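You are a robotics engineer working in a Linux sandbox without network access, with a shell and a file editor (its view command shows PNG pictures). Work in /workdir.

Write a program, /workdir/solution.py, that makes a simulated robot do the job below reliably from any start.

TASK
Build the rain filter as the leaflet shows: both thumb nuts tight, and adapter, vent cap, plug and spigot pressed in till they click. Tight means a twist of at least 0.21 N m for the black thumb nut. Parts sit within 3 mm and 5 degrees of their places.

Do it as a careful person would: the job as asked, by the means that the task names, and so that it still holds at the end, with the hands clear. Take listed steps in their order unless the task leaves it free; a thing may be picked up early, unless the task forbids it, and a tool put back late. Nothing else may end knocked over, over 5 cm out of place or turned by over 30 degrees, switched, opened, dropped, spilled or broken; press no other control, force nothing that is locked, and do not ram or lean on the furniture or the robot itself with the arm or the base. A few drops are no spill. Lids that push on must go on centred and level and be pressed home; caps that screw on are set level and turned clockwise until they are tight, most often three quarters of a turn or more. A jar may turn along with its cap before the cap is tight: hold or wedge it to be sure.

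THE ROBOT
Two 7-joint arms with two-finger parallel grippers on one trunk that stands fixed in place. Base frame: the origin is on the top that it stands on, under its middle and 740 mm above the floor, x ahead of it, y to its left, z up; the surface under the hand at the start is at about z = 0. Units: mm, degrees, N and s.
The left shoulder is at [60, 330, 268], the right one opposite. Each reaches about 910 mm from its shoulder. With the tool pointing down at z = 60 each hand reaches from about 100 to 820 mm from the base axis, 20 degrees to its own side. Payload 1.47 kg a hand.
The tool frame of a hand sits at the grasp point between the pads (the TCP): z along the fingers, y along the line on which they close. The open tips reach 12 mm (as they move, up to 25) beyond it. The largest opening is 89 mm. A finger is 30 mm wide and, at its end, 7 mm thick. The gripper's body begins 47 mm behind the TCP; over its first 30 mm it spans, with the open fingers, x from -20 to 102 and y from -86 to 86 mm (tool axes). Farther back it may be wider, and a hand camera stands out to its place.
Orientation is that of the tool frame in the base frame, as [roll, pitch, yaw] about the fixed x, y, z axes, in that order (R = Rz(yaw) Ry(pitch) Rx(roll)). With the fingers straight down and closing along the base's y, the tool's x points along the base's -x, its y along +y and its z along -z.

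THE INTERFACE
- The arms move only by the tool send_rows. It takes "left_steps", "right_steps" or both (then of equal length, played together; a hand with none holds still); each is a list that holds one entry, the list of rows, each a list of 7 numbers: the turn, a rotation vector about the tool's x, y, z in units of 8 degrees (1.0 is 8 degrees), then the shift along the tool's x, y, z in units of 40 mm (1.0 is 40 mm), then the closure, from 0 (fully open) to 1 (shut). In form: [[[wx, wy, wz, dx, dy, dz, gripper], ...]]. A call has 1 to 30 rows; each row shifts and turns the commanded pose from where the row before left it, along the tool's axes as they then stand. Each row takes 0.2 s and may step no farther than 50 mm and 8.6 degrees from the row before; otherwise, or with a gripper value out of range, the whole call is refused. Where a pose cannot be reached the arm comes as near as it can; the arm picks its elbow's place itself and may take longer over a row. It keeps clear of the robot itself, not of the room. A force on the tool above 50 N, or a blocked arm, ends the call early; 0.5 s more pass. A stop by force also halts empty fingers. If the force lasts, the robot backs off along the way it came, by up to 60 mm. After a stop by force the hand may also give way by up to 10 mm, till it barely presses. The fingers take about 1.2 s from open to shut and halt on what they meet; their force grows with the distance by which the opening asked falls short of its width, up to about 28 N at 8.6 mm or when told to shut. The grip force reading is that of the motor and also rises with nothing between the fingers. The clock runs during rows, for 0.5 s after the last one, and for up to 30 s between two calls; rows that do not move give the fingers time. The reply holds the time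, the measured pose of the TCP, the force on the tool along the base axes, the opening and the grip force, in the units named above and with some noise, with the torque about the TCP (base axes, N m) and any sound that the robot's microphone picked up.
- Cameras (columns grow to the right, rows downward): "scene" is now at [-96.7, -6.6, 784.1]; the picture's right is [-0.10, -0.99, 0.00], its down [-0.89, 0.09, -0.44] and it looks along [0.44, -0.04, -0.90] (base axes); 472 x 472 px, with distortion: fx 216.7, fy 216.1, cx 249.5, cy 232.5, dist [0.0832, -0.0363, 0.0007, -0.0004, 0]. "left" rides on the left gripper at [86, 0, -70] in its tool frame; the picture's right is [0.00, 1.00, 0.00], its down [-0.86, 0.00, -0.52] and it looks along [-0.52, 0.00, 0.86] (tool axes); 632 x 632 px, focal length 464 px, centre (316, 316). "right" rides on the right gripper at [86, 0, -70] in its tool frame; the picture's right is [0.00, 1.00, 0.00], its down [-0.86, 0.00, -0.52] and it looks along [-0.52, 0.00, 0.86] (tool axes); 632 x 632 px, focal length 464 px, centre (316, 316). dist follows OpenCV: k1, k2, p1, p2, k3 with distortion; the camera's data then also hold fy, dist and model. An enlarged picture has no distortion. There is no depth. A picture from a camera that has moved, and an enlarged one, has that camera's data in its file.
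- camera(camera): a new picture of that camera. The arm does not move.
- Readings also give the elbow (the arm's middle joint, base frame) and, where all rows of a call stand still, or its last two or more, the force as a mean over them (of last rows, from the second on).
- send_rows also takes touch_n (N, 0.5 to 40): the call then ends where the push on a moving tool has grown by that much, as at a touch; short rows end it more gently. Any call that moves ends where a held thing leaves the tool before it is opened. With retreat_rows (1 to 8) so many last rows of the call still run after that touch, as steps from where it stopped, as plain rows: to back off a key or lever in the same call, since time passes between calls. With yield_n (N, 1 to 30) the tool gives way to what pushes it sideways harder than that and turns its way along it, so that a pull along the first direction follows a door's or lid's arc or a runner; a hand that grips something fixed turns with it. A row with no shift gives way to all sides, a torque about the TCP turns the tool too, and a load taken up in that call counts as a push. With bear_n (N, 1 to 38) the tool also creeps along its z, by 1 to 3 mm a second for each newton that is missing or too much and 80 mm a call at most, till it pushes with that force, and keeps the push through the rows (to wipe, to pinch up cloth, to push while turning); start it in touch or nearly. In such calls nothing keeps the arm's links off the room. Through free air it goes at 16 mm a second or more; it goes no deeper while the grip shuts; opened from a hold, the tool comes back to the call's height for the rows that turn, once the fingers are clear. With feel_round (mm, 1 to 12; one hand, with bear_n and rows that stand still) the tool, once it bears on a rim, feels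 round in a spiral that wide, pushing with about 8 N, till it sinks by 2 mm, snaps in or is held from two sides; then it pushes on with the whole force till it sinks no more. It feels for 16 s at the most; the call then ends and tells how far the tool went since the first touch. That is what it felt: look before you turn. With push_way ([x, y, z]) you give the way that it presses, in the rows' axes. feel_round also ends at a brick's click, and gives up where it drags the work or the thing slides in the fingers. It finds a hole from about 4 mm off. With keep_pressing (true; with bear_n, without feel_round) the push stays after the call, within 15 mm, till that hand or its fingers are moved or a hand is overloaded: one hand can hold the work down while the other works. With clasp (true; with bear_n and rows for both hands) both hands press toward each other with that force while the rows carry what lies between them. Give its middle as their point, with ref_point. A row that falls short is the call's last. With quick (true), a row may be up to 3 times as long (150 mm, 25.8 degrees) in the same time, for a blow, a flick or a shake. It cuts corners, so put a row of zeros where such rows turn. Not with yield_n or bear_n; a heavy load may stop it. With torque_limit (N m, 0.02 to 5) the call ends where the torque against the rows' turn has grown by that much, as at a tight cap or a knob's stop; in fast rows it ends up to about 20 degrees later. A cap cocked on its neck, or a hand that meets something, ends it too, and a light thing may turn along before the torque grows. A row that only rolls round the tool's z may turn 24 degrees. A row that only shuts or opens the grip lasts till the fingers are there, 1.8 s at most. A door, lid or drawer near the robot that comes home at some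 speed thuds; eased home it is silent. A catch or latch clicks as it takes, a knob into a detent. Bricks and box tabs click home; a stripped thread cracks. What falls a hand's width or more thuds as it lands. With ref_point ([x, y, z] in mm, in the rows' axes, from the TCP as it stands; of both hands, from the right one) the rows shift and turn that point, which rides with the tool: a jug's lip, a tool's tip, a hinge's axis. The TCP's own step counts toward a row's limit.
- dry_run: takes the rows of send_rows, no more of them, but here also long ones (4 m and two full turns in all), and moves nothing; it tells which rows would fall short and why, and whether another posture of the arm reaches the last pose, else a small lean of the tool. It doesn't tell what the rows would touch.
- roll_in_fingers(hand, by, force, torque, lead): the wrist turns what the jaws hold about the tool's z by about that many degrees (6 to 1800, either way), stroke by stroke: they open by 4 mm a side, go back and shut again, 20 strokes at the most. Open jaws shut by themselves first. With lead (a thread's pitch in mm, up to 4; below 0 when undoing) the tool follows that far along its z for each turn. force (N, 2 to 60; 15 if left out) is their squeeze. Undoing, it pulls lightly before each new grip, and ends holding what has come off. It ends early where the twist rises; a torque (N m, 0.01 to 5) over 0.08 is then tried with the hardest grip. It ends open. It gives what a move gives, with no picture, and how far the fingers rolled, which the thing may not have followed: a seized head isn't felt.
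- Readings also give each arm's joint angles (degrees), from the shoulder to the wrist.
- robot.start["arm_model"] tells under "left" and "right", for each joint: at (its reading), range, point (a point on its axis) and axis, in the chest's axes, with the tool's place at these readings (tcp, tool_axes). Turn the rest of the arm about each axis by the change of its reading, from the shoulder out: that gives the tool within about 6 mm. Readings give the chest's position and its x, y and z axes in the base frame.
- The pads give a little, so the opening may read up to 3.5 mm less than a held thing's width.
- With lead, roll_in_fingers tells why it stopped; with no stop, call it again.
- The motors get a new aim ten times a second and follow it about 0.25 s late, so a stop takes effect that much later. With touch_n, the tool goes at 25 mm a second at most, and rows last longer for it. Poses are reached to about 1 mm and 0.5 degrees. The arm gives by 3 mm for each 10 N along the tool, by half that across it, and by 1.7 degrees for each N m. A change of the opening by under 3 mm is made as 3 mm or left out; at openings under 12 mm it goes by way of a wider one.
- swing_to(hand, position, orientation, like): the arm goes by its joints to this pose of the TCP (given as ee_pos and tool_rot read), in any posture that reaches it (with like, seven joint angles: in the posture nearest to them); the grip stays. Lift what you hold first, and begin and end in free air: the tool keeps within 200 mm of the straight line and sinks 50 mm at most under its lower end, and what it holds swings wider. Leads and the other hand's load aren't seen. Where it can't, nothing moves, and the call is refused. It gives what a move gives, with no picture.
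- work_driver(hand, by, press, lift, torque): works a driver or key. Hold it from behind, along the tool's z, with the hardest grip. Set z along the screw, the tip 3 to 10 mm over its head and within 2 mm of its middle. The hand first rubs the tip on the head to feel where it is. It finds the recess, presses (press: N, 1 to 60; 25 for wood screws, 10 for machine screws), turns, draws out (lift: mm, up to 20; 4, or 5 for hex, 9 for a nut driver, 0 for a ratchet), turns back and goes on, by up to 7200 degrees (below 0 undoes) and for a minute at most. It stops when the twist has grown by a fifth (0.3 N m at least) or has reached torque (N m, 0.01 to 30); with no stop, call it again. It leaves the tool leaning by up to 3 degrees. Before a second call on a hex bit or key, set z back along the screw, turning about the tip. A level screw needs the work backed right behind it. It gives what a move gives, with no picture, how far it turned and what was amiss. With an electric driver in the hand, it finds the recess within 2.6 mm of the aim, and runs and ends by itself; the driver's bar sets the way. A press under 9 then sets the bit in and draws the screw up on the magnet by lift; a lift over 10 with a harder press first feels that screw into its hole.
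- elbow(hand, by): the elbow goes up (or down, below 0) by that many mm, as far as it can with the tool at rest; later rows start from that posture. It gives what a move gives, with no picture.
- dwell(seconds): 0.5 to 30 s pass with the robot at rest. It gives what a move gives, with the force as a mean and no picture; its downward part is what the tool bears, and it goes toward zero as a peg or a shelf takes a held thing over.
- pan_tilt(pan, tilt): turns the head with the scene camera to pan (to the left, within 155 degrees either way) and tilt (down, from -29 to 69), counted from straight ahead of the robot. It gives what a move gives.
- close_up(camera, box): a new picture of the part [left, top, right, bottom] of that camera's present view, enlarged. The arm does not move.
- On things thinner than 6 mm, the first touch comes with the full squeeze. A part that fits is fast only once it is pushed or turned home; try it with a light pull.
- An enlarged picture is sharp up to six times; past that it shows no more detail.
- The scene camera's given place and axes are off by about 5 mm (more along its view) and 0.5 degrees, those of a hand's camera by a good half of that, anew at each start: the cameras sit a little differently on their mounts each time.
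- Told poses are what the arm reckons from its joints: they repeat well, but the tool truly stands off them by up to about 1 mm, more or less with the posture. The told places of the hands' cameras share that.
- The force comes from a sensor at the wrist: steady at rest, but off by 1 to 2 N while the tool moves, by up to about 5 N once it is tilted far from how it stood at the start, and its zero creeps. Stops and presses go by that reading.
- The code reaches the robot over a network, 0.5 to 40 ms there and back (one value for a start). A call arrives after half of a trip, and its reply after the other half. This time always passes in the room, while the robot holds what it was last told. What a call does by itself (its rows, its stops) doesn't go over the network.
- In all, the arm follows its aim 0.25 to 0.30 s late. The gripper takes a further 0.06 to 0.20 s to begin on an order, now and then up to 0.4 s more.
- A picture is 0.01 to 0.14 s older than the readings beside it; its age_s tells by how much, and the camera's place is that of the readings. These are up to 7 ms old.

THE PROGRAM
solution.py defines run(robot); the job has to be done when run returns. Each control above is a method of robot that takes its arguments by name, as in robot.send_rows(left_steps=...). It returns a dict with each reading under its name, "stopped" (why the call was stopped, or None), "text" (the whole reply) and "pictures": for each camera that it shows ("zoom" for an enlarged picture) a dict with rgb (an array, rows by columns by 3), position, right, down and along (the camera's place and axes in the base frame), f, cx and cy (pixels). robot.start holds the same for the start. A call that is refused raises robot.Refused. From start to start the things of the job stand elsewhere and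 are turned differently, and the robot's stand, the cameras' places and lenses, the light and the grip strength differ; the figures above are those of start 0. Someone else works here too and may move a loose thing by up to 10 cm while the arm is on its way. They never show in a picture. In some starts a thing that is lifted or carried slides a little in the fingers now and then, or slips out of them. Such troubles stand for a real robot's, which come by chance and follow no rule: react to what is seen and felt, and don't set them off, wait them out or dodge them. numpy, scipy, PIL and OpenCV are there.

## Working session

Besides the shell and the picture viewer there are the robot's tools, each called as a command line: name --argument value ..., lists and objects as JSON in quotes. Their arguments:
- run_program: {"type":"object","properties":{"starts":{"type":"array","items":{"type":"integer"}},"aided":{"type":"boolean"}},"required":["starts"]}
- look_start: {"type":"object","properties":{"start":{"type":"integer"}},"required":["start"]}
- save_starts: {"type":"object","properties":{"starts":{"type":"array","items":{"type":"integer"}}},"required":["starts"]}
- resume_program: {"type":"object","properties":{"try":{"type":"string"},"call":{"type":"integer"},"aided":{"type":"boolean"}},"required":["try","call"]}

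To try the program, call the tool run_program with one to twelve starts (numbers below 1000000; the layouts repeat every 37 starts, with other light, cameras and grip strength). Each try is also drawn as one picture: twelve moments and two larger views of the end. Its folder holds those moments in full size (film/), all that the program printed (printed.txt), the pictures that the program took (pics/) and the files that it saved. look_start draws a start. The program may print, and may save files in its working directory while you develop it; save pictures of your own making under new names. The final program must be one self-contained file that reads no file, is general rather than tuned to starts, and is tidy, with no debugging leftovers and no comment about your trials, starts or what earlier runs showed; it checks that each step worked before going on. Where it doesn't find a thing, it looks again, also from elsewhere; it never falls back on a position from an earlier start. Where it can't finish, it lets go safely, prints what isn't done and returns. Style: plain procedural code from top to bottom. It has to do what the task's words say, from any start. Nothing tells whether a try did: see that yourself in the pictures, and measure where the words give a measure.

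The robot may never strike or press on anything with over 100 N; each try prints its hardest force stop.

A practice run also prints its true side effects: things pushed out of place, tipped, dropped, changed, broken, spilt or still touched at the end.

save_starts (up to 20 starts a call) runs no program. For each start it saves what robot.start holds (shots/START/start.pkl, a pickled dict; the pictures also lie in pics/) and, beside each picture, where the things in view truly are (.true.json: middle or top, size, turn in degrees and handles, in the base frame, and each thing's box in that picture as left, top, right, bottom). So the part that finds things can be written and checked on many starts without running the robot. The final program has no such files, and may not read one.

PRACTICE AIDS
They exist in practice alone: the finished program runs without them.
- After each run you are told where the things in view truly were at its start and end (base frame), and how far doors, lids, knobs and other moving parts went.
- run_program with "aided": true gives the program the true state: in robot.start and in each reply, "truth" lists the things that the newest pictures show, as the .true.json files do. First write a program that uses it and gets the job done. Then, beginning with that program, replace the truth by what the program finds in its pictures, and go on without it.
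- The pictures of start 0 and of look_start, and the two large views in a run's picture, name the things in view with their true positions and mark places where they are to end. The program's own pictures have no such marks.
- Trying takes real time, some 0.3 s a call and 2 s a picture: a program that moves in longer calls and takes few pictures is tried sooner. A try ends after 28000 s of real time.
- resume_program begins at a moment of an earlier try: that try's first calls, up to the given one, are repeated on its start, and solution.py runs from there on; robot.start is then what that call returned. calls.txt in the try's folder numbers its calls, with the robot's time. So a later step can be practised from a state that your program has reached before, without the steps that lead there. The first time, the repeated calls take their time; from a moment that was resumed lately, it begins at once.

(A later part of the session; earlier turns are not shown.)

resume_program --try "029_start72" --call 700 --aided true

```text
start 72: the program crashed; ended at 1900 s after 300 calls; force stops 0; side effects: none; picture: runs/032_start72/film.png
truly, at the start (base frame, mm): weir plate middle [365.0, 100.0, 44.0], turned -90.0 degrees; coarse screen middle [365.0, 58.0, 44.0], turned -90.0 degrees; fine screen middle [365.0, 142.0, 44.0], turned -90.0 degrees; leaf basket middle [221.0, 111.0, 36.0], turned 50.0 degrees; float ball middle [299.0, -317.0, 18.0], turned -56.0 degrees; filter lid middle [390.0, -160.0, 64.0], turned -90.0 degrees; black thumb nut middle [443.0, -274.0, 8.0], turned -115.0 degrees; black thumb nut middle [417.0, -329.0, 8.0], turned -102.0 degrees; downspout adapter middle [497.0, 60.0, 22.0], turned 73.0 degrees; vent cap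 middle [436.0, -448.0, 10.0], turned 142.0 degrees; drain plug middle [305.0, -417.0, 21.0], turned -85.0 degrees; hose spigot middle [233.0, -464.0, 25.0], turned -90.0 degrees; filter leaflet middle [602.0, -216.0, 133.0], turned -86.0 degrees
truly, at the end (base frame, mm): weir plate middle [260.0, -140.0, 56.0], turned -90.0 degrees; coarse screen middle [260.0, -179.0, 44.0], turned -180.0 degrees; fine screen middle [472.0, 100.0, 3.0], turned 94.0 degrees; leaf basket middle [127.0, 148.0, 36.0], turned 125.0 degrees; float ball middle [262.0, -242.0, 38.0], turned 88.0 degrees; filter lid middle [385.0, -207.0, 64.0], turned -84.0 degrees; downspout adapter middle [220.0, 100.0, 22.0], turned -106.0 degrees; folded crew t-shirt middle [358.0, 388.0, 29.0], turned -89.0 degrees; folded crew t-shirt middle [366.0, 391.0, 9.0], turned -91.0 degrees; filter leaflet middle [602.0, -216.0, 133.0], turned -86.0 degrees
 g
    try: r = f(*a, **k)
             ~^^^^^^^^^
  File "solution.py", line 1500, in take
    glide(job, aim @ shift(z=-25), 0.4)
    ~~~~~^^^^^^^^^^^^^^^^^^^^^^^^^^^^^^
  File "solution.py", line 668, in glide
    if attempt < 4 and send(job, [*rows, STILL]) and (job.held or "left the tool" not in job.now["stopped"]):
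                       ~~~~^^^^^^^^^^^^^^^^^^^^^
  File "solution.py", line 645, in send
    return bool(call(job, "send_rows", **{hand + "_steps": [steps]}, **options)["stopped"])
                ~~~~^^^^^^^^^^^^^^^^^^^^^^^^^^^^^^^^^^^^^^^^^^^^^^^^^^^^^^^^^^^
  File "solution.py", line 2055, in call
    if len(_n0) > 300: raise _Spent()
                       ^^^^^^^^^^^^^^
<run_path>._Spent

Traceback (most recent call last):
  File "solution.py", line 2032, in run
    try: _run(Logged(robot))
         ~~~~^^^^^^^^^^^^^^^
  File "solution.py", line 2045, in _run
    _go(job)
    ~~~^^^^^
  File "solution.py", line 2039, in _go
    for name in list(SEATS)[list(SEATS).index('fine screen'):]: mount(job, name)
                                                                ~~~~~^^^^^^^^^^^
  File "solution.py", line 2058, in mount
    _mount0(job, name); _p('RESULT ok', len(_n0)); raise Trouble('stop here')
    ~~~~~~~^^^^^^^^^^^
  File "solution.py", line 2001, in g
    try: r = f(*a, **k)
             ~^^^^^^^^^
  File "solution.py", line 1865, in mount
    fetch(job, name)
    ~~~~~^^^^^^^^^^^
  File "solution.py", line 1707, in fetch
    take(job, part, plan)
    ~~~~^^^^^^^^^^^^^^^^^
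  File "solution.py", line 2001, in g
    try: r = f(*a, **k)
             ~^^^^^^^^^
  File "solution.py", line 1500, in take
    glide(job, aim @ shift(z=-25), 0.4)
    ~~~~~^^^^^^^^^^^^^^^^^^^^^^^^^^^^^^
  File "solution.py", line 668, in glide
    if attempt < 4 and send(job, [*rows, STILL]) and (job.held or "left the tool" not in job.now["stopped"]):
                       ~~~~^^^^^^^^^^^^^^^^^^^^^
  File "solution.py", line 645, in send
    return bool(call(job, "send_rows", **{hand + "_steps": [steps]}, **options)["stopped"])
                ~~~~^^^^^^^^^^^^^^^^^^^^^^^^^^^^^^^^^^^^^^^^^^^^^^^^^^^^^^^^^^^
  File "solution.py", line 2055, in call
    if len(_n0) > 300: raise _Spent()
                       ^^^^^^^^^^^^^^
<run_path>._Spent
```

```bash
cd /workdir && ls runs | tail -20 && wc -l src/*.py && cat runs/032_start72/debug.txt | head -150
```

```text
028_start66
028_start67
028_start68
029_start69
029_start72
030_start106
030_start109
031_start101
031_start107
031_start108
031_start110
031_start74
031_start75
031_start77
031_start82
031_start90
031_start93
031_start95
031_start99
032_start72
  208 src/a_geometry.py
  127 src/b_shapes.py
  104 src/c_arm.py
  268 src/d_moves.py
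  189 src/e_grips.py
  133 src/f_fitting.py
  289 src/g_finding.py
  110 src/h_looking.py
  498 src/i_steps.py
 1926 total
[700 1312s] == MOUNT fine screen
[700 1312s]   search fine screen
[713 1330s]   find fine screen n=4 0.49 8.5s at [333.3  -3.6   7.3] err [-0.7  0.4 -0.7] tilt 90/93
[713 1330s]   no plan 3.2s
[713 1330s]   drag fine screen
[718 1352s]   feel short 6.4 F [-0.2 -1.5  1.6] 
[721 1357s]   search fine screen
[733 1370s]   find fine screen n=4 0.50 7.9s at [367.3  17.3   8.1] err [-0.7  0.3 -0.9] tilt 95/94
[733 1370s]   plan adapter left lean 0 span 57.8 open 80 cost 2.8 staged True 4.6s
[738 1388s]   find adapter n=1 0.66 0.1s at [497.5  60.4  21.3] err [ 0.5  0.4 -0.7] tilt 0/0
[740 1389s]   find adapter n=2 0.65 0.3s at [497.4  60.4  21.3] err [ 0.4  0.4 -0.7] tilt 0/0
[742 1392s]   feel short -0.2 F [-0.4 -1.3 -0.1] 
[745 1396s]   took w=58.0 at [497.3  60.7  91.3] err [ 0.3 -0.3 -0.7] tilt 0/0
[747 1397s]   !! check_hold: it has slid in the fingers
[747 1397s]   !! put: it has slid in the fingers
[747 1397s] >> fine screen: it has slid in the fingers
[751 1403s]   hold 0.44/0.46 at [497.4  60.4  59.4] err [-0.6 -0.6 -0.6] tilt 0/1
[755 1407s]   hold 0.45/0.45 at [496.9  60.1  36.1] err [-1.1  0.1 -0.9] tilt 0/1
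[758 1412s]   feel short 4.1 F [-0.6 -1.6  0.6] 
[760 1415s]   plan adapter right lean 0 span 57.8 open 80 cost 3.6 staged True 4.8s
[771 1438s]   find adapter n=1 0.65 0.1s at [498.4  60.7  21.6] err [ 0.4  0.7 -0.4] tilt 0/0
[773 1439s]   find adapter n=2 0.64 0.3s at [498.5  60.4  21.5] err [ 0.5  0.4 -0.5] tilt 0/0
[774 1442s]   feel short -0.3 F [0.  0.1 0.2] 
[777 1446s]   took w=58.0 at [498.2  60.8  91.6] err [ 0.2 -0.2 -0.4] tilt 0/0
[780 1450s]   hold 0.38/0.38 at [219.4 100.4  59.5] err [ 0.4  0.4 -0.5] tilt 0/0
[782 1453s]   hold 0.39/0.39 at [219.3  99.6  36.6] err [ 0.3  0.6 -0.4] tilt 0/0
[788 1461s]   feel short 3.9 F [0.3 0.4 0.3] 
[790 1463s]   no plan 2.9s
[790 1463s]   drag fine screen
[790 1463s]   !! drag: no hand reaches it
[790 1463s] >> fine screen: no hand reaches it
[790 1463s]   search fine screen
[803 1481s]   find fine screen n=4 0.47 9.3s at [367.8  17.    8.5] err [-0.2  0.  -0.5] tilt 94/94
[803 1481s]   no plan 3.4s
[803 1481s]   drag fine screen
[803 1481s]   !! drag: no hand reaches it
[803 1481s] >> fine screen: no hand reaches it
[803 1481s]   search fine screen
[816 1507s]   find fine screen n=4 0.46 11.2s at [367.9  17.5   8. ] err [-0.1  0.5 -1. ] tilt 94/94
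[816 1507s]   no plan 3.8s
[816 1507s]   drag fine screen
[816 1507s]   !! drag: no hand reaches it
[816 1507s] >> fine screen: no hand reaches it
[816 1507s]   search fine screen
[829 1536s]   find fine screen n=4 0.56 9.0s at [367.8  17.6   9. ] err [-0.2  0.6 -0. ] tilt 97/94
[829 1536s]   no plan 4.0s
[829 1536s]   drag fine screen
[835 1561s]   feel short 6.9 F [0.1 0.2 1. ] 
[838 1566s]   search fine screen
[850 1580s]   find fine screen n=4 0.55 10.3s at [377.4   4.9   8.2] err [ 0.4 -0.1  0.2] tilt 95/95
[850 1580s]   no plan 2.9s
[850 1580s]   drag fine screen
[850 1580s]   !! drag: no hand reaches it
[850 1580s] >> fine screen: no hand reaches it
[850 1580s]   search fine screen
[863 1607s]   find fine screen n=4 0.55 8.6s at [377.1   6.    7.7] err [ 0.1  1.  -0.3] tilt 85/95
[863 1607s]   no plan 3.6s
[863 1607s]   drag fine screen
[863 1607s]   !! drag: no hand reaches it
[863 1607s] >> fine screen: no hand reaches it
[863 1607s]   search fine screen
[876 1633s]   find fine screen n=4 0.55 10.1s at [377.3   6.1   9.2] err [0.3 1.1 1.2] tilt 86/95
[876 1633s]   no plan 3.5s
[876 1633s]   drag fine screen
[888 1671s]   feel short 8.1 F [-1.  -1.2  0.9] 
[890 1675s]   search fine screen
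[902 1689s]   find fine screen n=4 0.56 21.7s at [376.5  -0.2   8.6] err [-1.5 -0.2  0.6] tilt 85/95
[902 1689s]   no plan 2.8s
[902 1689s]   drag fine screen
[908 1724s]   feel short 9.3 F [-0.9 -1.3  0.7] 
[910 1728s]   search fine screen
[922 1742s]   find fine screen n=4 0.48 9.4s at [386.   -6.9   7.9] err [-0.  -0.9 -0.1] tilt 92/94
[922 1742s]   no plan 4.3s
[922 1742s]   drag fine screen
[927 1764s]   feel short 9.8 F [-0.8 -1.2  0.4] 
[929 1768s]   search fine screen
[941 1783s]   find fine screen n=4 0.46 9.7s at [386.6  -5.4  12. ] err [-0.4 -0.4  4. ] tilt 90/94
[941 1783s]   plan fine screen right lean 90 span 72 open 79 cost 23.4 staged True 5.3s
[953 1818s]   find fine screen n=1 0.49 0.1s at [388.5  -5.1  12. ] err [ 1.5 -0.1  4. ] tilt 90/94
[955 1819s]   find fine screen n=2 0.53 0.3s at [388.3  -3.8   9. ] err [1.3 1.2 1. ] tilt 87/94
[958 1824s]   feel short 1.0 F [0.3 0.1 0. ] 
[961 1827s]   took w=72.0 at [388.2  -3.8  78.4] err [2.2 0.2 1.4] tilt 86/94
[964 1831s]   hold 0.10/0.30 at [499.4  81.4  98.8] err [-3.6  0.4  1.8] tilt 90/91
[967 1834s]   hold 0.10/0.30 at [499.3  80.5  75.7] err [-2.7  0.5  1.7] tilt 90/91
[973 1843s]   feel short -1.1 F [ 0.4 -0.5 -0.3] 
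[974 1844s]   feel short 6.0 F [0.2 0.1 0.1] 
[976 1847s] >> fine screen: no grip suits its place
[976 1847s]   plan fine screen left lean 38 span 6 open 28 cost 15.5 staged False 5.5s
[987 1871s]   find fine screen n=1 0.56 0.9s at [471.7 100.    3. ] err [-0.3  0.   0. ] tilt 90/90
[987 1871s]   !! take: it lies otherwise than it seemed to
[987 1871s] >> fine screen: it lies otherwise than it seemed to
[987 1871s]   plan fine screen right lean 90 span 72 open 89 cost 26.0 staged True 7.0s
[997 1898s]   find fine screen n=1 0.86 0.1s at [472.3 100.3   3. ] err [0.3 0.3 0. ] tilt 90/90
[1000 1900s]   find fine screen n=2 0.83 0.3s at [472.2 100.3   3. ] err [0.2 0.3 0. ] tilt 90/90
[1000 1900s] >> Traceback (most recent call last):
  File "solution.py", line 2032, in run
    try: _run(Logged(robot))
         ~~~~^^^^^^^^^^^^^^^
  File "solution.py", line 2045, in _run
    _go(job)
    ~~~^^^^^
  File "solution.py", line 2039, in _go
    for name in list(SEATS)[list(SEATS).index('fine screen'):]: mount(job, name)
                                                                ~~~~~^^^^^^^^^^^
  File "solution.py", line 2058, in mount
    _mount0(job, name); _p('RESULT ok', len(_n0)); raise Trouble('stop here')
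    ~~~~~~~^^^^^^^^^^^
  File "solution.py", line 2001, in g
    try: r = f(*a, **k)
             ~^^^^^^^^^
  File "solution.py", line 1865, in mount
    fetch(job, name)
    ~~~~~^^^^^^^^^^^
  File "solution.py", line 1707, in fetch
    take(job, part, plan)
    ~~~~^^^^^^^^^^^^^^^^^
  File "solution.py", line 2001, in g
    try: r = f(*a, **k)
             ~^^^^^^^^^
  File "solution.py", line 1500, in take
    glide(job, aim @ shift(z=-25), 0.4)
    ~~~~~^^^^^^^^^^^^^^^^^^^^^^^^^^^^^^
  File "solution.py", line 668, in glide
    if attempt < 4 and send(job, [*rows, STILL]) and (job.held or "left the tool" not in job.now["stopped"]):
                       ~~~~^^^^^^^^^^^^^^^^^^^^^
  File "solution.py", line 645, in send
    return bool(call(job, "send_rows", **{hand + "_steps": [steps]}, **options)["stopped"])
                ~~~~^^^^^^^^^^^^^^^^^^^^^^^^^^^^^^^^^^^^^^^^^^^^^^^^^^^^^^^^^^^
  File "solution.py", line 2055, in call
    if len(_n0) > 300: raise _Spent()
                       ^^^^^^^^^^^^^^
<run_path>._Spent
```

```bash
cd /workdir && cat src/a_geometry.py src/b_shapes.py src/c_arm.py
```

```text
"""Builds the rain filter of the leaflet.

The hand cameras find the housing and the parts by fitting the edges of their shapes to pictures. Each part is then
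taken in a grip that also suits its seat, carried there on a free way, set in by touch and pressed or screwed home.
Every step is checked by sight, force or sound, and done again if it did not work."""
from types import SimpleNamespace

import cv2
import numpy as np
from numpy.linalg import inv as inverse
from scipy import ndimage
from scipy.sparse.csgraph import dijkstra
from scipy.spatial.transform import Rotation

UP = np.array([0.0, 0.0, 1.0])


# ---------------------------------------------------------------- poses (4 x 4, mm and degrees)

def frame(place=(0, 0, 0), axes=None):
    pose = np.eye(4)
    pose[:3, 3] = place
    if axes is not None:
        pose[:3, :3] = axes
    return pose


def shift(x=0.0, y=0.0, z=0.0):
    return frame((x, y, z))


def turn(x=0.0, y=0.0, z=0.0):
    """The pose that turns by this rotation vector."""
    return frame(axes=cv2.Rodrigues(np.radians([float(x), float(y), float(z)]))[0])


def carry(pose, points):
    return np.asarray(points, float) @ pose[:3, :3].T + pose[:3, 3]


def carry_each(poses, points):
    return points @ poses[:, :3, :3].transpose(0, 2, 1) + poses[:, None, :3, 3]


def turn_of(pose):
    return np.degrees(Rotation.from_matrix(pose[:3, :3]).as_rotvec())


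def nudged(pose, by):
    """The pose shifted by by[:3] and turned by by[3:], both in its own axes."""
    return pose @ shift(*by[:3]) @ turn(*by[3:])


def unit(v):
    return v / np.maximum(np.linalg.norm(v, axis=-1, keepdims=True), 1e-9)


def angle_from_up(v):
    return np.degrees(np.arccos(np.clip(v[..., 2], -1, 1)))


def read_pose(readings, hand):
    axes = Rotation.from_euler("xyz", readings[hand + "_tool_rot"], degrees=True).as_matrix()
    return frame(readings[hand + "_ee_pos"], axes)


# ---------------------------------------------------------------- shapes: lists of prisms

def prism(half_x, half_y, low, high, corner=0.0, wall=0.0, at=None, edges=True):
    """An upright prism on a rounded rectangle; hollow if it has a wall. Edges tells which of them show in pictures."""
    at = np.eye(4) if at is None else at
    return dict(half=np.array([half_x, half_y, (high - low) / 2]), corner=corner, wall=wall,
                at=at @ shift(z=(low + high) / 2), edges=edges)


def block(xs, ys, zs, **more):
    middle = shift(np.mean(xs), np.mean(ys))
    return prism(np.ptp(xs) / 2, np.ptp(ys) / 2, min(zs), max(zs), at=middle, **more)


def rod(radius, low, high, bore=0.0, **more):
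    return prism(radius, radius, low, high, radius, radius - bore if bore else 0.0, **more)


def ball(radius, at=None):
    return rod(radius, -radius, radius, at=at, edges="ball")


def placed(shape, pose):
    return [dict(solid, at=pose @ solid["at"]) for solid in shape]


def distance(shape, points):
    """Signed distance of each point from the shape."""
    points = np.asarray(points, np.float32)
    nearest = np.full(points.shape[:-1], 1e3, np.float32)
    for solid in shape:
        at = solid["at"].astype(np.float32)
        local = np.abs((points - at[:3, 3]) @ at[:3, :3]) - solid["half"].astype(np.float32)
        x, y, z = local[..., 0] + solid["corner"], local[..., 1] + solid["corner"], local[..., 2]
        if solid["edges"] == "ball":
            nearest = np.minimum(nearest, np.sqrt(x * x + y * y + (z + solid["corner"]) ** 2) - solid["corner"])
            continue
        side = np.hypot(np.maximum(x, 0), np.maximum(y, 0)) + np.minimum(np.maximum(x, y), 0) - solid["corner"]
        if solid["wall"]:
            side = np.abs(side + solid["wall"] / 2) - solid["wall"] / 2
        away = np.hypot(np.maximum(side, 0), np.maximum(z, 0)) + np.minimum(np.maximum(side, z), 0)
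        nearest = np.minimum(nearest, away)
    return nearest


def clearance(shape, points, radii=0.0, enough=30.0):
    """For each set of points (or balls), its least distance from the shape, up to enough."""
    flat = np.asarray(points, np.float32).reshape(-1, 3)
    gaps = np.full(len(flat), 1e3, np.float32)
    low, high, beyond = flat.min(0), flat.max(0), enough + np.max(radii)
    x, y, z = flat.T.copy()
    for solid in shape:
        middle, reach = solid["at"][:3, 3], np.abs(solid["at"][:3, :3]) @ solid["half"] + beyond
        if (middle + reach > low).all() and (middle - reach < high).all():
            near = np.flatnonzero((np.abs(x - float(middle[0])) < reach[0]) & (np.abs(y - float(middle[1])) < reach[1])
                                  & (np.abs(z - float(middle[2])) < reach[2]))
            gaps[near] = np.minimum(gaps[near], distance([solid], flat[near]))
    return np.minimum((gaps.reshape(np.shape(points)[:-1]) - radii).min(-1), enough)


def loop(half_x, half_y, corner, step):
    """Points and tangents round a rounded rectangle."""
    points, tangents = [], []
    for k in range(4):
        out = np.array([np.cos(k * np.pi / 2), np.sin(k * np.pi / 2)])
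        along = np.array([-out[1], out[0]])
        reach, span = ((half_x, half_y - corner), (half_y, half_x - corner))[k % 2]
        count = int(round(2 * span / step))
        for s in (np.arange(count) + 0.5) / max(count, 1) * 2 - 1:
            points.append(out * reach + along * span * s)
            tangents.append(along)
        count = int(np.ceil(corner * np.pi / 2 / step))
        for a in (np.arange(count) + 0.5) / max(count, 1) * np.pi / 2:
            points.append(out * (reach - corner + corner * np.cos(a)) + along * (span + corner * np.sin(a)))
            tangents.append(along * np.cos(a) - out * np.sin(a))
    return np.reshape(points, (-1, 2)), np.reshape(tangents, (-1, 2))


def outline(shape, eye, step):
    """Points and tangents on the edges of a shape, and on its contours as seen from eye."""
    points, tangents = [], []
    for solid in shape:
        if not solid["edges"]:
            continue
        (half_x, half_y, half_z), corner, wall = solid["half"], solid["corner"], solid["wall"]
        seen_from = carry(inverse(solid["at"]), eye)
        own, ways = [], []
        if solid["edges"] == "ball":
            far = np.linalg.norm(seen_from)
            ring, way = loop(*[half_x * np.sqrt(1 - (half_x / far) ** 2)] * 3, step)
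            across = unit(np.cross(seen_from, [0.6, 0.8, 0.0]))
            plane = np.array([across, np.cross(seen_from / far, across)])
            own, ways = [ring @ plane + seen_from * (half_x / far) ** 2], [way @ plane]
        elif solid["edges"] == "dome":
            ring, way = loop(half_x, half_y, corner, step / 2)
            above = seen_from[2] - half_z
            skyline = (((seen_from[:2] - ring) * ring).sum(1) * 0.8 / corner + above) * above < 0
            own, ways = [np.c_[ring, np.full(len(ring), half_z)][skyline]], [np.c_[way, np.zeros(len(ring))][skyline]]
        else:
            for inset in (0.0, wall) if wall else (0.0,):
                ring, way = loop(half_x - inset, half_y - inset, max(corner - inset, 0), step)
                for z in {"top": [half_z], "bottom": [-half_z], "sides": []}.get(solid["edges"], [-half_z, half_z]):
                    own.append(np.c_[ring, np.full(len(ring), z)])
                    ways.append(np.c_[way, np.zeros(len(ring))])
            posts = []
            if corner == 0:
                posts = [(half_x * a, half_y * b) for a in (-1, 1) for b in (-1, 1)]
            elif corner == half_x == half_y and np.hypot(*seen_from[:2]) > corner:
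                graze = np.arccos(corner / np.hypot(*seen_from[:2]))
                bearing = np.arctan2(seen_from[1], seen_from[0])
                posts = [(corner * np.cos(a), corner * np.sin(a)) for a in (bearing - graze, bearing + graze)]
            count = int(round(2 * half_z / step)) if solid["edges"] in (True, "sides") else 0
            for post in posts if count else []:
                own.append(np.c_[np.tile(post, (count, 1)), ((np.arange(count) + 0.5) / count * 2 - 1) * half_z])
                ways.append(np.tile(UP, (count, 1)))
        if own:
            points.append(carry(solid["at"], np.vstack(own)))
            tangents.append(np.vstack(ways) @ solid["at"][:3, :3].T)
    return np.vstack(points), np.vstack(tangents)


def in_sight(points, eye, shape):
    """Which points the shape does not hide from eye."""
    if not len(points):
        return np.zeros(0, bool)
    middle = points.mean(0)
    line = np.linspace(middle, eye, 12)
    beam = np.linspace(np.linalg.norm(points - middle, axis=1).max(), 0, 12) + np.linalg.norm(eye - middle) / 20
    apart = np.linalg.norm(np.array([solid["at"][:3, 3] for solid in shape])[:, None] - line, axis=2) - beam
    shape = [solid for solid, gap in zip(shape, apart.min(1)) if gap < np.linalg.norm(solid["half"])]
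    way = unit(eye - points)
    whole = np.linalg.norm(eye - points, axis=1)
    gone = np.full(len(points), 0.6)
    free = np.ones(len(points), bool)
    for k in range(20):
        active = np.flatnonzero(free & (gone < whole - 5))
        if not len(active):
            break
        gap = distance(shape, points[active] + way[active] * gone[active, None])
        free[active] = gap > -0.08
        gone[active] += np.maximum(gap, 0.6 + 0.25 * k)
    return free


# ---------------------------------------------------------------- what the things look like

RIM = 95.0                     # top of the housing's walls
FLOOR = 20.0                   # its inner floor
STAND_TOP = 50.0               # where the lid lies at first
BASKET_Y, BALL_Y, STUD_Y = 72.0, -82.0, 138.0
PORTS = {"plug": shift(-61, BASKET_Y, 42) @ turn(y=-90), "spigot": shift(-61, BALL_Y, 60) @ turn(y=-90)}
NUTS = ("first nut", "second nut")
SLOTS = {"weir plate": 20.0, "coarse screen": -10.0, "fine screen": -40.0}
NUT_WIDTH, NUT_PITCH, NUT_TRAVEL = 29.4, 1.25, 7.5
# In the leaflet's order: what takes the part, the part's pose there at the first touch, how deep it goes in
# and from how far it comes.
SEATS = {
    "basket": ("housing", shift(0, BASKET_Y, FLOOR), 14, 85),
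    "ball": ("housing", shift(0, BALL_Y, FLOOR + 18), 8, 70),
    **{name: ("housing", shift(0, y, FLOOR), RIM - FLOOR, 100) for name, y in SLOTS.items()},
    "lid": ("housing", shift(z=RIM), 20, 45),
    **{name: ("housing", shift(0, side * STUD_Y, RIM + 5 + NUT_TRAVEL), 7, 35) for name, side in zip(NUTS, (1, -1))},
    "adapter": ("lid", shift(0, BASKET_Y, 8.3), 14, 35),
    "vent cap": ("lid", shift(0, BALL_Y, 7.3), 10, 35),
    **{name: ("housing", port @ shift(z=1.8), 10, 17) for name, port in PORTS.items()},
}

HOUSING = [prism(49, 114, 0, RIM, wall=4.1, edges="top"), prism(45, 110, 0, FLOOR, edges=False),
           rod(30, 0, 30, 27.7, at=shift(y=BASKET_Y), edges="top"),
           rod(23.55, 0, 46, 21.2, at=shift(y=BALL_Y), edges="top"),
           *[rod(13, -13, 0, 9.6, at=port, edges="top") for port in PORTS.values()],
           *[block((-11.7, 11.7), (side * 114, side * 149.8), (0, 94.2), edges="top") for side in (-1, 1)],
           *[block((-11.6, 11.6), (side * 150, side * 171.8), (-20, 4.4), edges="top") for side in (-1, 1)],
           *[rod(3.8, RIM, 114.5, at=shift(y=side * STUD_Y), edges="sides") for side in (-1, 1)],
           *[block((side * 39.5, side * 46), (-46.5, 26.5), (0, RIM), edges=False) for side in (-1, 1)]]
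LID = [prism(49.2, 114, 0, 5, edges="top"), prism(5.2, 31.6, 5, 26.1, edges="top"), prism(6, 32, 5, 25, edges=False),
       rod(28, 5, 22.2, 25.5, at=shift(y=BASKET_Y), edges="top"), rod(6.4, 5, 17, at=shift(y=BALL_Y), edges="top"),
       *[block((-13.9, 13.9), (side * 114, side * 151.8), (0, 5), edges="top") for side in (-1, 1)],
       *[rod(4.75, 0, 5, at=shift(y=side * STUD_Y), edges="top") for side in (-1, 1)]]
WEIR, SCREEN = ([prism(44, 3, 0, 72), prism(37, 3, sill, 60)] for sill in (38, 6))  # a plate and its window
NUT = [rod(14.65, 4, 16), rod(8, 0, 4), rod(4.3, 0, 16, edges="ends")]
STOPPER = [rod(13, 0, 22), rod(8, -10, 0, edges="sides"), rod(6.7, -13, -10, edges="bottom")]
SHAPES = {
    "housing": HOUSING, "lid": LID, "weir plate": WEIR, "coarse screen": SCREEN, "fine screen": SCREEN,
    "basket": [rod(28, 58, 72, 25.7), rod(24.3, 0, 8), rod(26, 8, 58, 24, edges=False)],
    "ball": [ball(18)],
    "first nut": NUT, "second nut": NUT,
    "adapter": [prism(40.3, 28.9, 20, 43, 11, 2.6), rod(24.5, 0, 21.5, 20.5), rod(28.5, 20, 23, 22, edges=False),
                prism(40, 28.6, 20, 23, 11, 6, edges=False),
                *[block((side * 22, side * 36), (-24, 24), (20, 23), edges=False) for side in (-1, 1)]],
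    "vent cap": [rod(12, 0, 16), rod(9.6, 0, 10, edges="bottom"), rod(8.3, 16, 19, edges="dome")],
    "plug": STOPPER, "spigot": STOPPER + [rod(6.5, 22, 41), rod(3.9, -13, 41, edges="ends")],
    "stand": [prism(47, 100, 0, STAND_TOP)],
    "rack": [prism(52, 65, -20, 8, edges="top"),
             *[block((side * 45, side * 52), (-60, 60), (8, 30), edges="top") for side in (-1, 1)],
             *[block((side * 39, side * 45), (y - 1, y + 1), (8, 30), edges=False)
               for side in (-1, 1) for y in (-47, -37, -5, 5, 37, 47)],
             *[rod(3.5, 8, 9, at=shift(y=y), edges="top") for y in (-20, 20)]],
    "board": [prism(104.8, 69.8, -20, 8, edges="top"), rod(12.5, 8, 11, 10, at=shift(67.5, 36), edges="top"),
              *[rod(3.5, 8, 16.5, at=shift(5, y), edges="top") for y in (-36, 36)],
              *[block((-85, -52), (y - 2, y + 2), (8, 12.5), edges="top") for y in (-44, -28, 28, 44)]],
    "leaflet": [prism(148, 210, -40, 0, at=turn(y=-63) @ shift(148), edges="top"),
                block((20, 193), (-210, 210), (0, 30), edges=False)],
}
# Spaces that the arms keep out of: the work places next door, the verge before them (into which only the fingers
# dip, after a part that lies there), and the whole bench as long as it is not known.
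ZONES = {"neighbours": [block((-150, 600), (-1400, -560), (0, 120)), block((220, 600), (-1400, -470), (0, 270)),
                        block((-300, 600), (400, 1400), (0, 60))],
         "verge": [block((-150, 600), (-560, -455), (0, 45))],
         "anything": [block((130, 740), (-1400, 1400), (0, 130)), block((220, 740), (-1400, 1400), (0, 275))]}
SHAPES.update(ZONES)
BENCH = [block((-500, 1500), (-2000, 2000), (-100, 0)), block((735, 900), (-2000, 2000), (0, 1500))]
TRUNK = [rod(50, 0, 50), rod(36, 50, 85), block((-80, 67), (-32, 32), (80, 103)),
         rod(16, 0, 720, at=shift(-12, 0, 100) @ turn(y=-9)), block((-160, -70), (-45, 45), (740, 830)),
         *[rod(radius, 0, top, at=shift(60, y)) for y in (-330, 330) for radius, top in ((64, 22), (50, 160))],
         *[block((-38, 20), (y - 24, y + 24), (0, 62)) for y in (-330, 330)]]
# A hand without its fingers, with its camera.
HAND_BODY = [prism(26, 52, -85, -47, 10), prism(36, 52, -150, -85, 25), rod(40, -200, -150),
             block((-57, -28), (-17, 17), (-119, -79)), prism(14, 14, -13, 13, at=shift(91, 0, -80) @ turn(y=-31)),
             prism(30, 6, -6, 6, at=shift(58, 0, -104) @ turn(y=-31))]
# The robot keeps its hands, taken as a few balls, out of these columns round its arms' feet.
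ARM_BASES = [rod(radius, low, high, at=shift(60, y))
             for y in (-330, 330) for radius, low, high in ((70, 0, 200), (78, 200, 330))]
HULL_PLACES = np.array([(0, 0, 18), (0, 0, -100), (0, 0, -150), (0, -75, -45), (0, 75, -45), (108, 0, -75)])
HULL_RADII = np.array([23.6, 54, 54, 2, 2, 4])


def tip_reach(opening):
    """How far the finger tips reach beyond the TCP."""
    return np.sqrt(53 ** 2 - (opening / 2 - 9.6) ** 2) - 28.1


def pad_shape(opening):
    """The finger tips as the hand's camera sees them."""
    solids = []
    for side in (-1, 1):
        at = shift(0, side * opening / 2, tip_reach(opening) - 19.9) @ turn(x=-90 * side)
        solids += [prism(14.65, 18.63, 0, 2, 3, at=at), prism(15.65, 18.3, 2, 7, 1.2, at=at, edges="top")]
    return solids


def finger_shape(opening):
    """Of each finger: its tip, the rib behind that, its shank and the link to the hand."""
    tip, inner = tip_reach(opening), opening / 2
    knuckle = np.array([np.interp(opening, (0, 45, 89), places) for places in ((51, 70, 86), (-37, -49, -66))])
    solids = []
    for side in (-1, 1):
        link = (knuckle - (inner + 13, tip - 43)) * (side, 1)
        at = shift(0, side * (inner + 13), tip - 43) @ turn(x=-np.degrees(np.arctan2(link[0], link[1])))
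        solids += [block((-15.3, 15.3), (side * inner, side * (inner + 7)), (tip - 41, tip)),
                   block((-9, 9), (side * (inner + 7), side * (inner + 13)), (tip - 41, tip - 10), edges=False),
                   block((-15, 15), (side * (inner + 3), side * (inner + 15)), (-50, tip - 41), edges=False),
                   prism(8, 6, 0, np.hypot(*link), at=at @ shift(y=side * 6), edges=False)]
    return solids


def skin(shape, step):
    """Points spread over the surface of a shape."""
    points = []
    for solid in shape:
        half_x, half_y, half_z = solid["half"]
        corners = [] if solid["corner"] else [(a * half_x, b * half_y) for a in (-1, 1) for b in (-1, 1)]
        ring = np.vstack([loop(half_x, half_y, solid["corner"], step)[0], *corners])
        layers = [np.c_[ring, np.full(len(ring), z)] for z in np.linspace(-half_z, half_z, int(half_z / step) + 2)]
        if solid["edges"] == "ball":
            latitudes = np.linspace(-1.5, 1.5, 9)
            layers = [np.c_[ring * np.cos(a), np.full(len(ring), half_z * np.sin(a))] for a in latitudes]
        points.append(carry(solid["at"], np.vstack(layers)))
    return np.vstack(points)


# ---------------------------------------------------------------- the arms' geometry

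JOINT_MARGIN = np.array([8, 6, 8, 4, 8, 6, 18])
JOINT_WEIGHT = np.array([1, 1.2, 0.8, 0.8, 0.5, 0.5, 0.25])
PARKED = np.array([-150.0, -20, 0, 110, 0, 90, 0])


def chain(arm, angles):
    """For each row of joint angles, how each of the seven links stands against the start."""
    change = np.radians(np.atleast_2d(angles) - arm["at"])
    links, total = [], np.eye(4)
    for k in range(7):
        cross, angle = np.cross(np.eye(3), arm["axis"][k]), change[:, k, None, None]
        step = np.tile(np.eye(4), (len(change), 1, 1))
        step[:, :3, :3] += np.sin(angle) * cross + (1 - np.cos(angle)) * (cross @ cross)
        step[:, :3, 3] = arm["point"][k] - step[:, :3, :3] @ arm["point"][k]
        total = total @ step
        links.append(total)
    return np.stack(links, 1)


def tool_poses(arm, angles):
    return chain(arm, angles)[:, 6] @ arm["tool"]


def describe_arm(start, hand):
    """Joint axes and a string of balls that wraps the links, as they stand at the start."""
    model = start["arm_model"][hand]
    chest = frame(start["chest position"], np.transpose(start["chest axes"]))
    point, axis = carry(chest, model["point"]), unit(np.array(model["axis"]) @ chest[:3, :3].T)
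    arm = dict(at=np.array(model["at"]), range=np.array(model["range"]), point=point, axis=axis,
               tool=read_pose(start, hand))
    arm["range"][5, 0] = 0  # the wrist shakes where it passes through straight
    arm["clockwise"] = np.sign(axis[6] @ arm["tool"][:3, 2])
    shoulder, top, elbow, wrist, knuckle = point[1], point[2], point[3], point[4], point[6]
    upper, fore = unit(top - shoulder), axis[4] * np.sign(axis[4] @ (wrist - elbow))
    bend = wrist - fore * (fore @ (wrist - elbow))
    side = 1 if hand == "right" else -1
    shoulder_side, elbow_side, wrist_side = side * axis[1], -side * axis[3], side * axis[5]
    spans = [(0, shoulder - 120 * UP, shoulder, 47),
             (1, shoulder + 80 * shoulder_side, shoulder + 75 * shoulder_side + 70 * upper, 48),
             (1, shoulder + 55 * shoulder_side + 100 * upper, shoulder + 150 * upper, 47),
             (2, shoulder + 190 * upper, elbow, 46),
             (3, elbow + 70 * elbow_side, bend + 60 * elbow_side + 60 * fore, 44),
             (3, bend + 40 * elbow_side + 90 * fore, bend + 140 * fore, 44),
             (4, bend + 180 * fore, wrist - 100 * fore, 42),
             (4, wrist - 70 * fore + 30 * wrist_side, wrist + 45 * wrist_side, 36),
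             (5, wrist, knuckle, 42), (5, knuckle, knuckle - 105 * arm["tool"][:3, 2], 42)]
    balls = []
    for link, begin, end, radius in spans:
        for part in np.linspace(0, 1, int(np.linalg.norm(end - begin) / 45) + 2):
            balls.append([link, radius, *(begin + part * (end - begin))])
    balls = np.array(balls)
    arm.update(ball_link=balls[:, 0].astype(int), ball_radius=balls[:, 1], ball_place=balls[:, 2:])
    return arm


def link_balls(arm, angles):
    links = chain(arm, angles)[:, arm["ball_link"]]
    return np.einsum("nbij,bj->nbi", links[..., :3, :3], arm["ball_place"]) + links[..., :3, 3]


def solve_angles(arm, poses, angles, pull=0.1, rounds=45):
    """From these angles, joint angles that give each pose, and whether they do. A pull keeps the elbow up."""
    angles = np.array(angles, float)
    low, high = arm["range"][:, 0] + JOINT_MARGIN, arm["range"][:, 1] - JOINT_MARGIN
    for k in range(rounds):
        links = chain(arm, angles)
        tools = links[:, 6] @ arm["tool"]
        axes = np.einsum("njab,jb->nja", links[..., :3, :3], arm["axis"])
        points = np.einsum("njab,jb->nja", links[..., :3, :3], arm["point"]) + links[..., :3, 3]
        slopes = np.concatenate([np.cross(axes, tools[:, None, :3, 3] - points) / 250, axes], 2).transpose(0, 2, 1)
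        twist = Rotation.from_matrix(poses[:, :3, :3] @ tools[:, :3, :3].transpose(0, 2, 1)).as_rotvec()
        miss = np.c_[(poses[:, :3, 3] - tools[:, :3, 3]) / 250, twist]
        size = np.linalg.norm(miss, axis=1)
        if not np.any(pull) and size.max() < 2e-4:
            break
        drift = -np.radians(angles) * (0, 0, 1, 0, 0.15, 0, 0) * pull * (k < rounds - 10)
        wanted = miss * np.minimum(1, 0.5 / np.maximum(size, 1e-9))[:, None] - np.einsum("nij,nj->ni", slopes, drift)
        stiffness = slopes @ slopes.transpose(0, 2, 1) + np.eye(6) * (1e-4 + 0.02 * np.minimum(size, 1))[:, None, None]
        step = np.einsum("nij,ni->nj", slopes, np.linalg.solve(stiffness, wanted[..., None])[..., 0]) + drift
        angles = np.clip(angles + np.degrees(step), low, high)
    return angles, size < 1e-3


def first_angles(arm, poses):
    """A rough posture for each pose: facing it, elbow up, the wrist rolled about right."""
    wrists = poses[:, :3, 3] - 250 * poses[:, :3, 2] - arm["point"][1]
    angles = np.tile([0.0, 0, 0, 100, 0, 80, 0], (len(poses), 1))
    angles[:, 0] = np.degrees(np.arctan2(wrists[:, 1], wrists[:, 0])) * np.sign(arm["axis"][0, 2])
    links = chain(arm, angles)[:, 6]
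    twist = Rotation.from_matrix((poses @ inverse(links @ arm["tool"]))[:, :3, :3]).as_quat(canonical=True)
    along = np.einsum("ni,ni->n", twist[:, :3], links[:, :3, :3] @ arm["axis"][6])
    angles[:, 6] = np.degrees(2 * np.arctan2(along, twist[:, 3]))
    return angles


def awkwardness(arm, angles):
    """A cost for postures near the joints' ends, with the elbow swung out or with the arm stretched."""
    room = np.minimum(angles - arm["range"][:, 0], arm["range"][:, 1] - angles)
    return ((np.maximum(1 - room / (30, 25, 30, 22, 30, 25, 45), 0) ** 2).sum(-1) * 4
            + (angles[..., 2] / 60) ** 2 + np.maximum(1 - angles[..., 3] / 60, 0) * 4)
```

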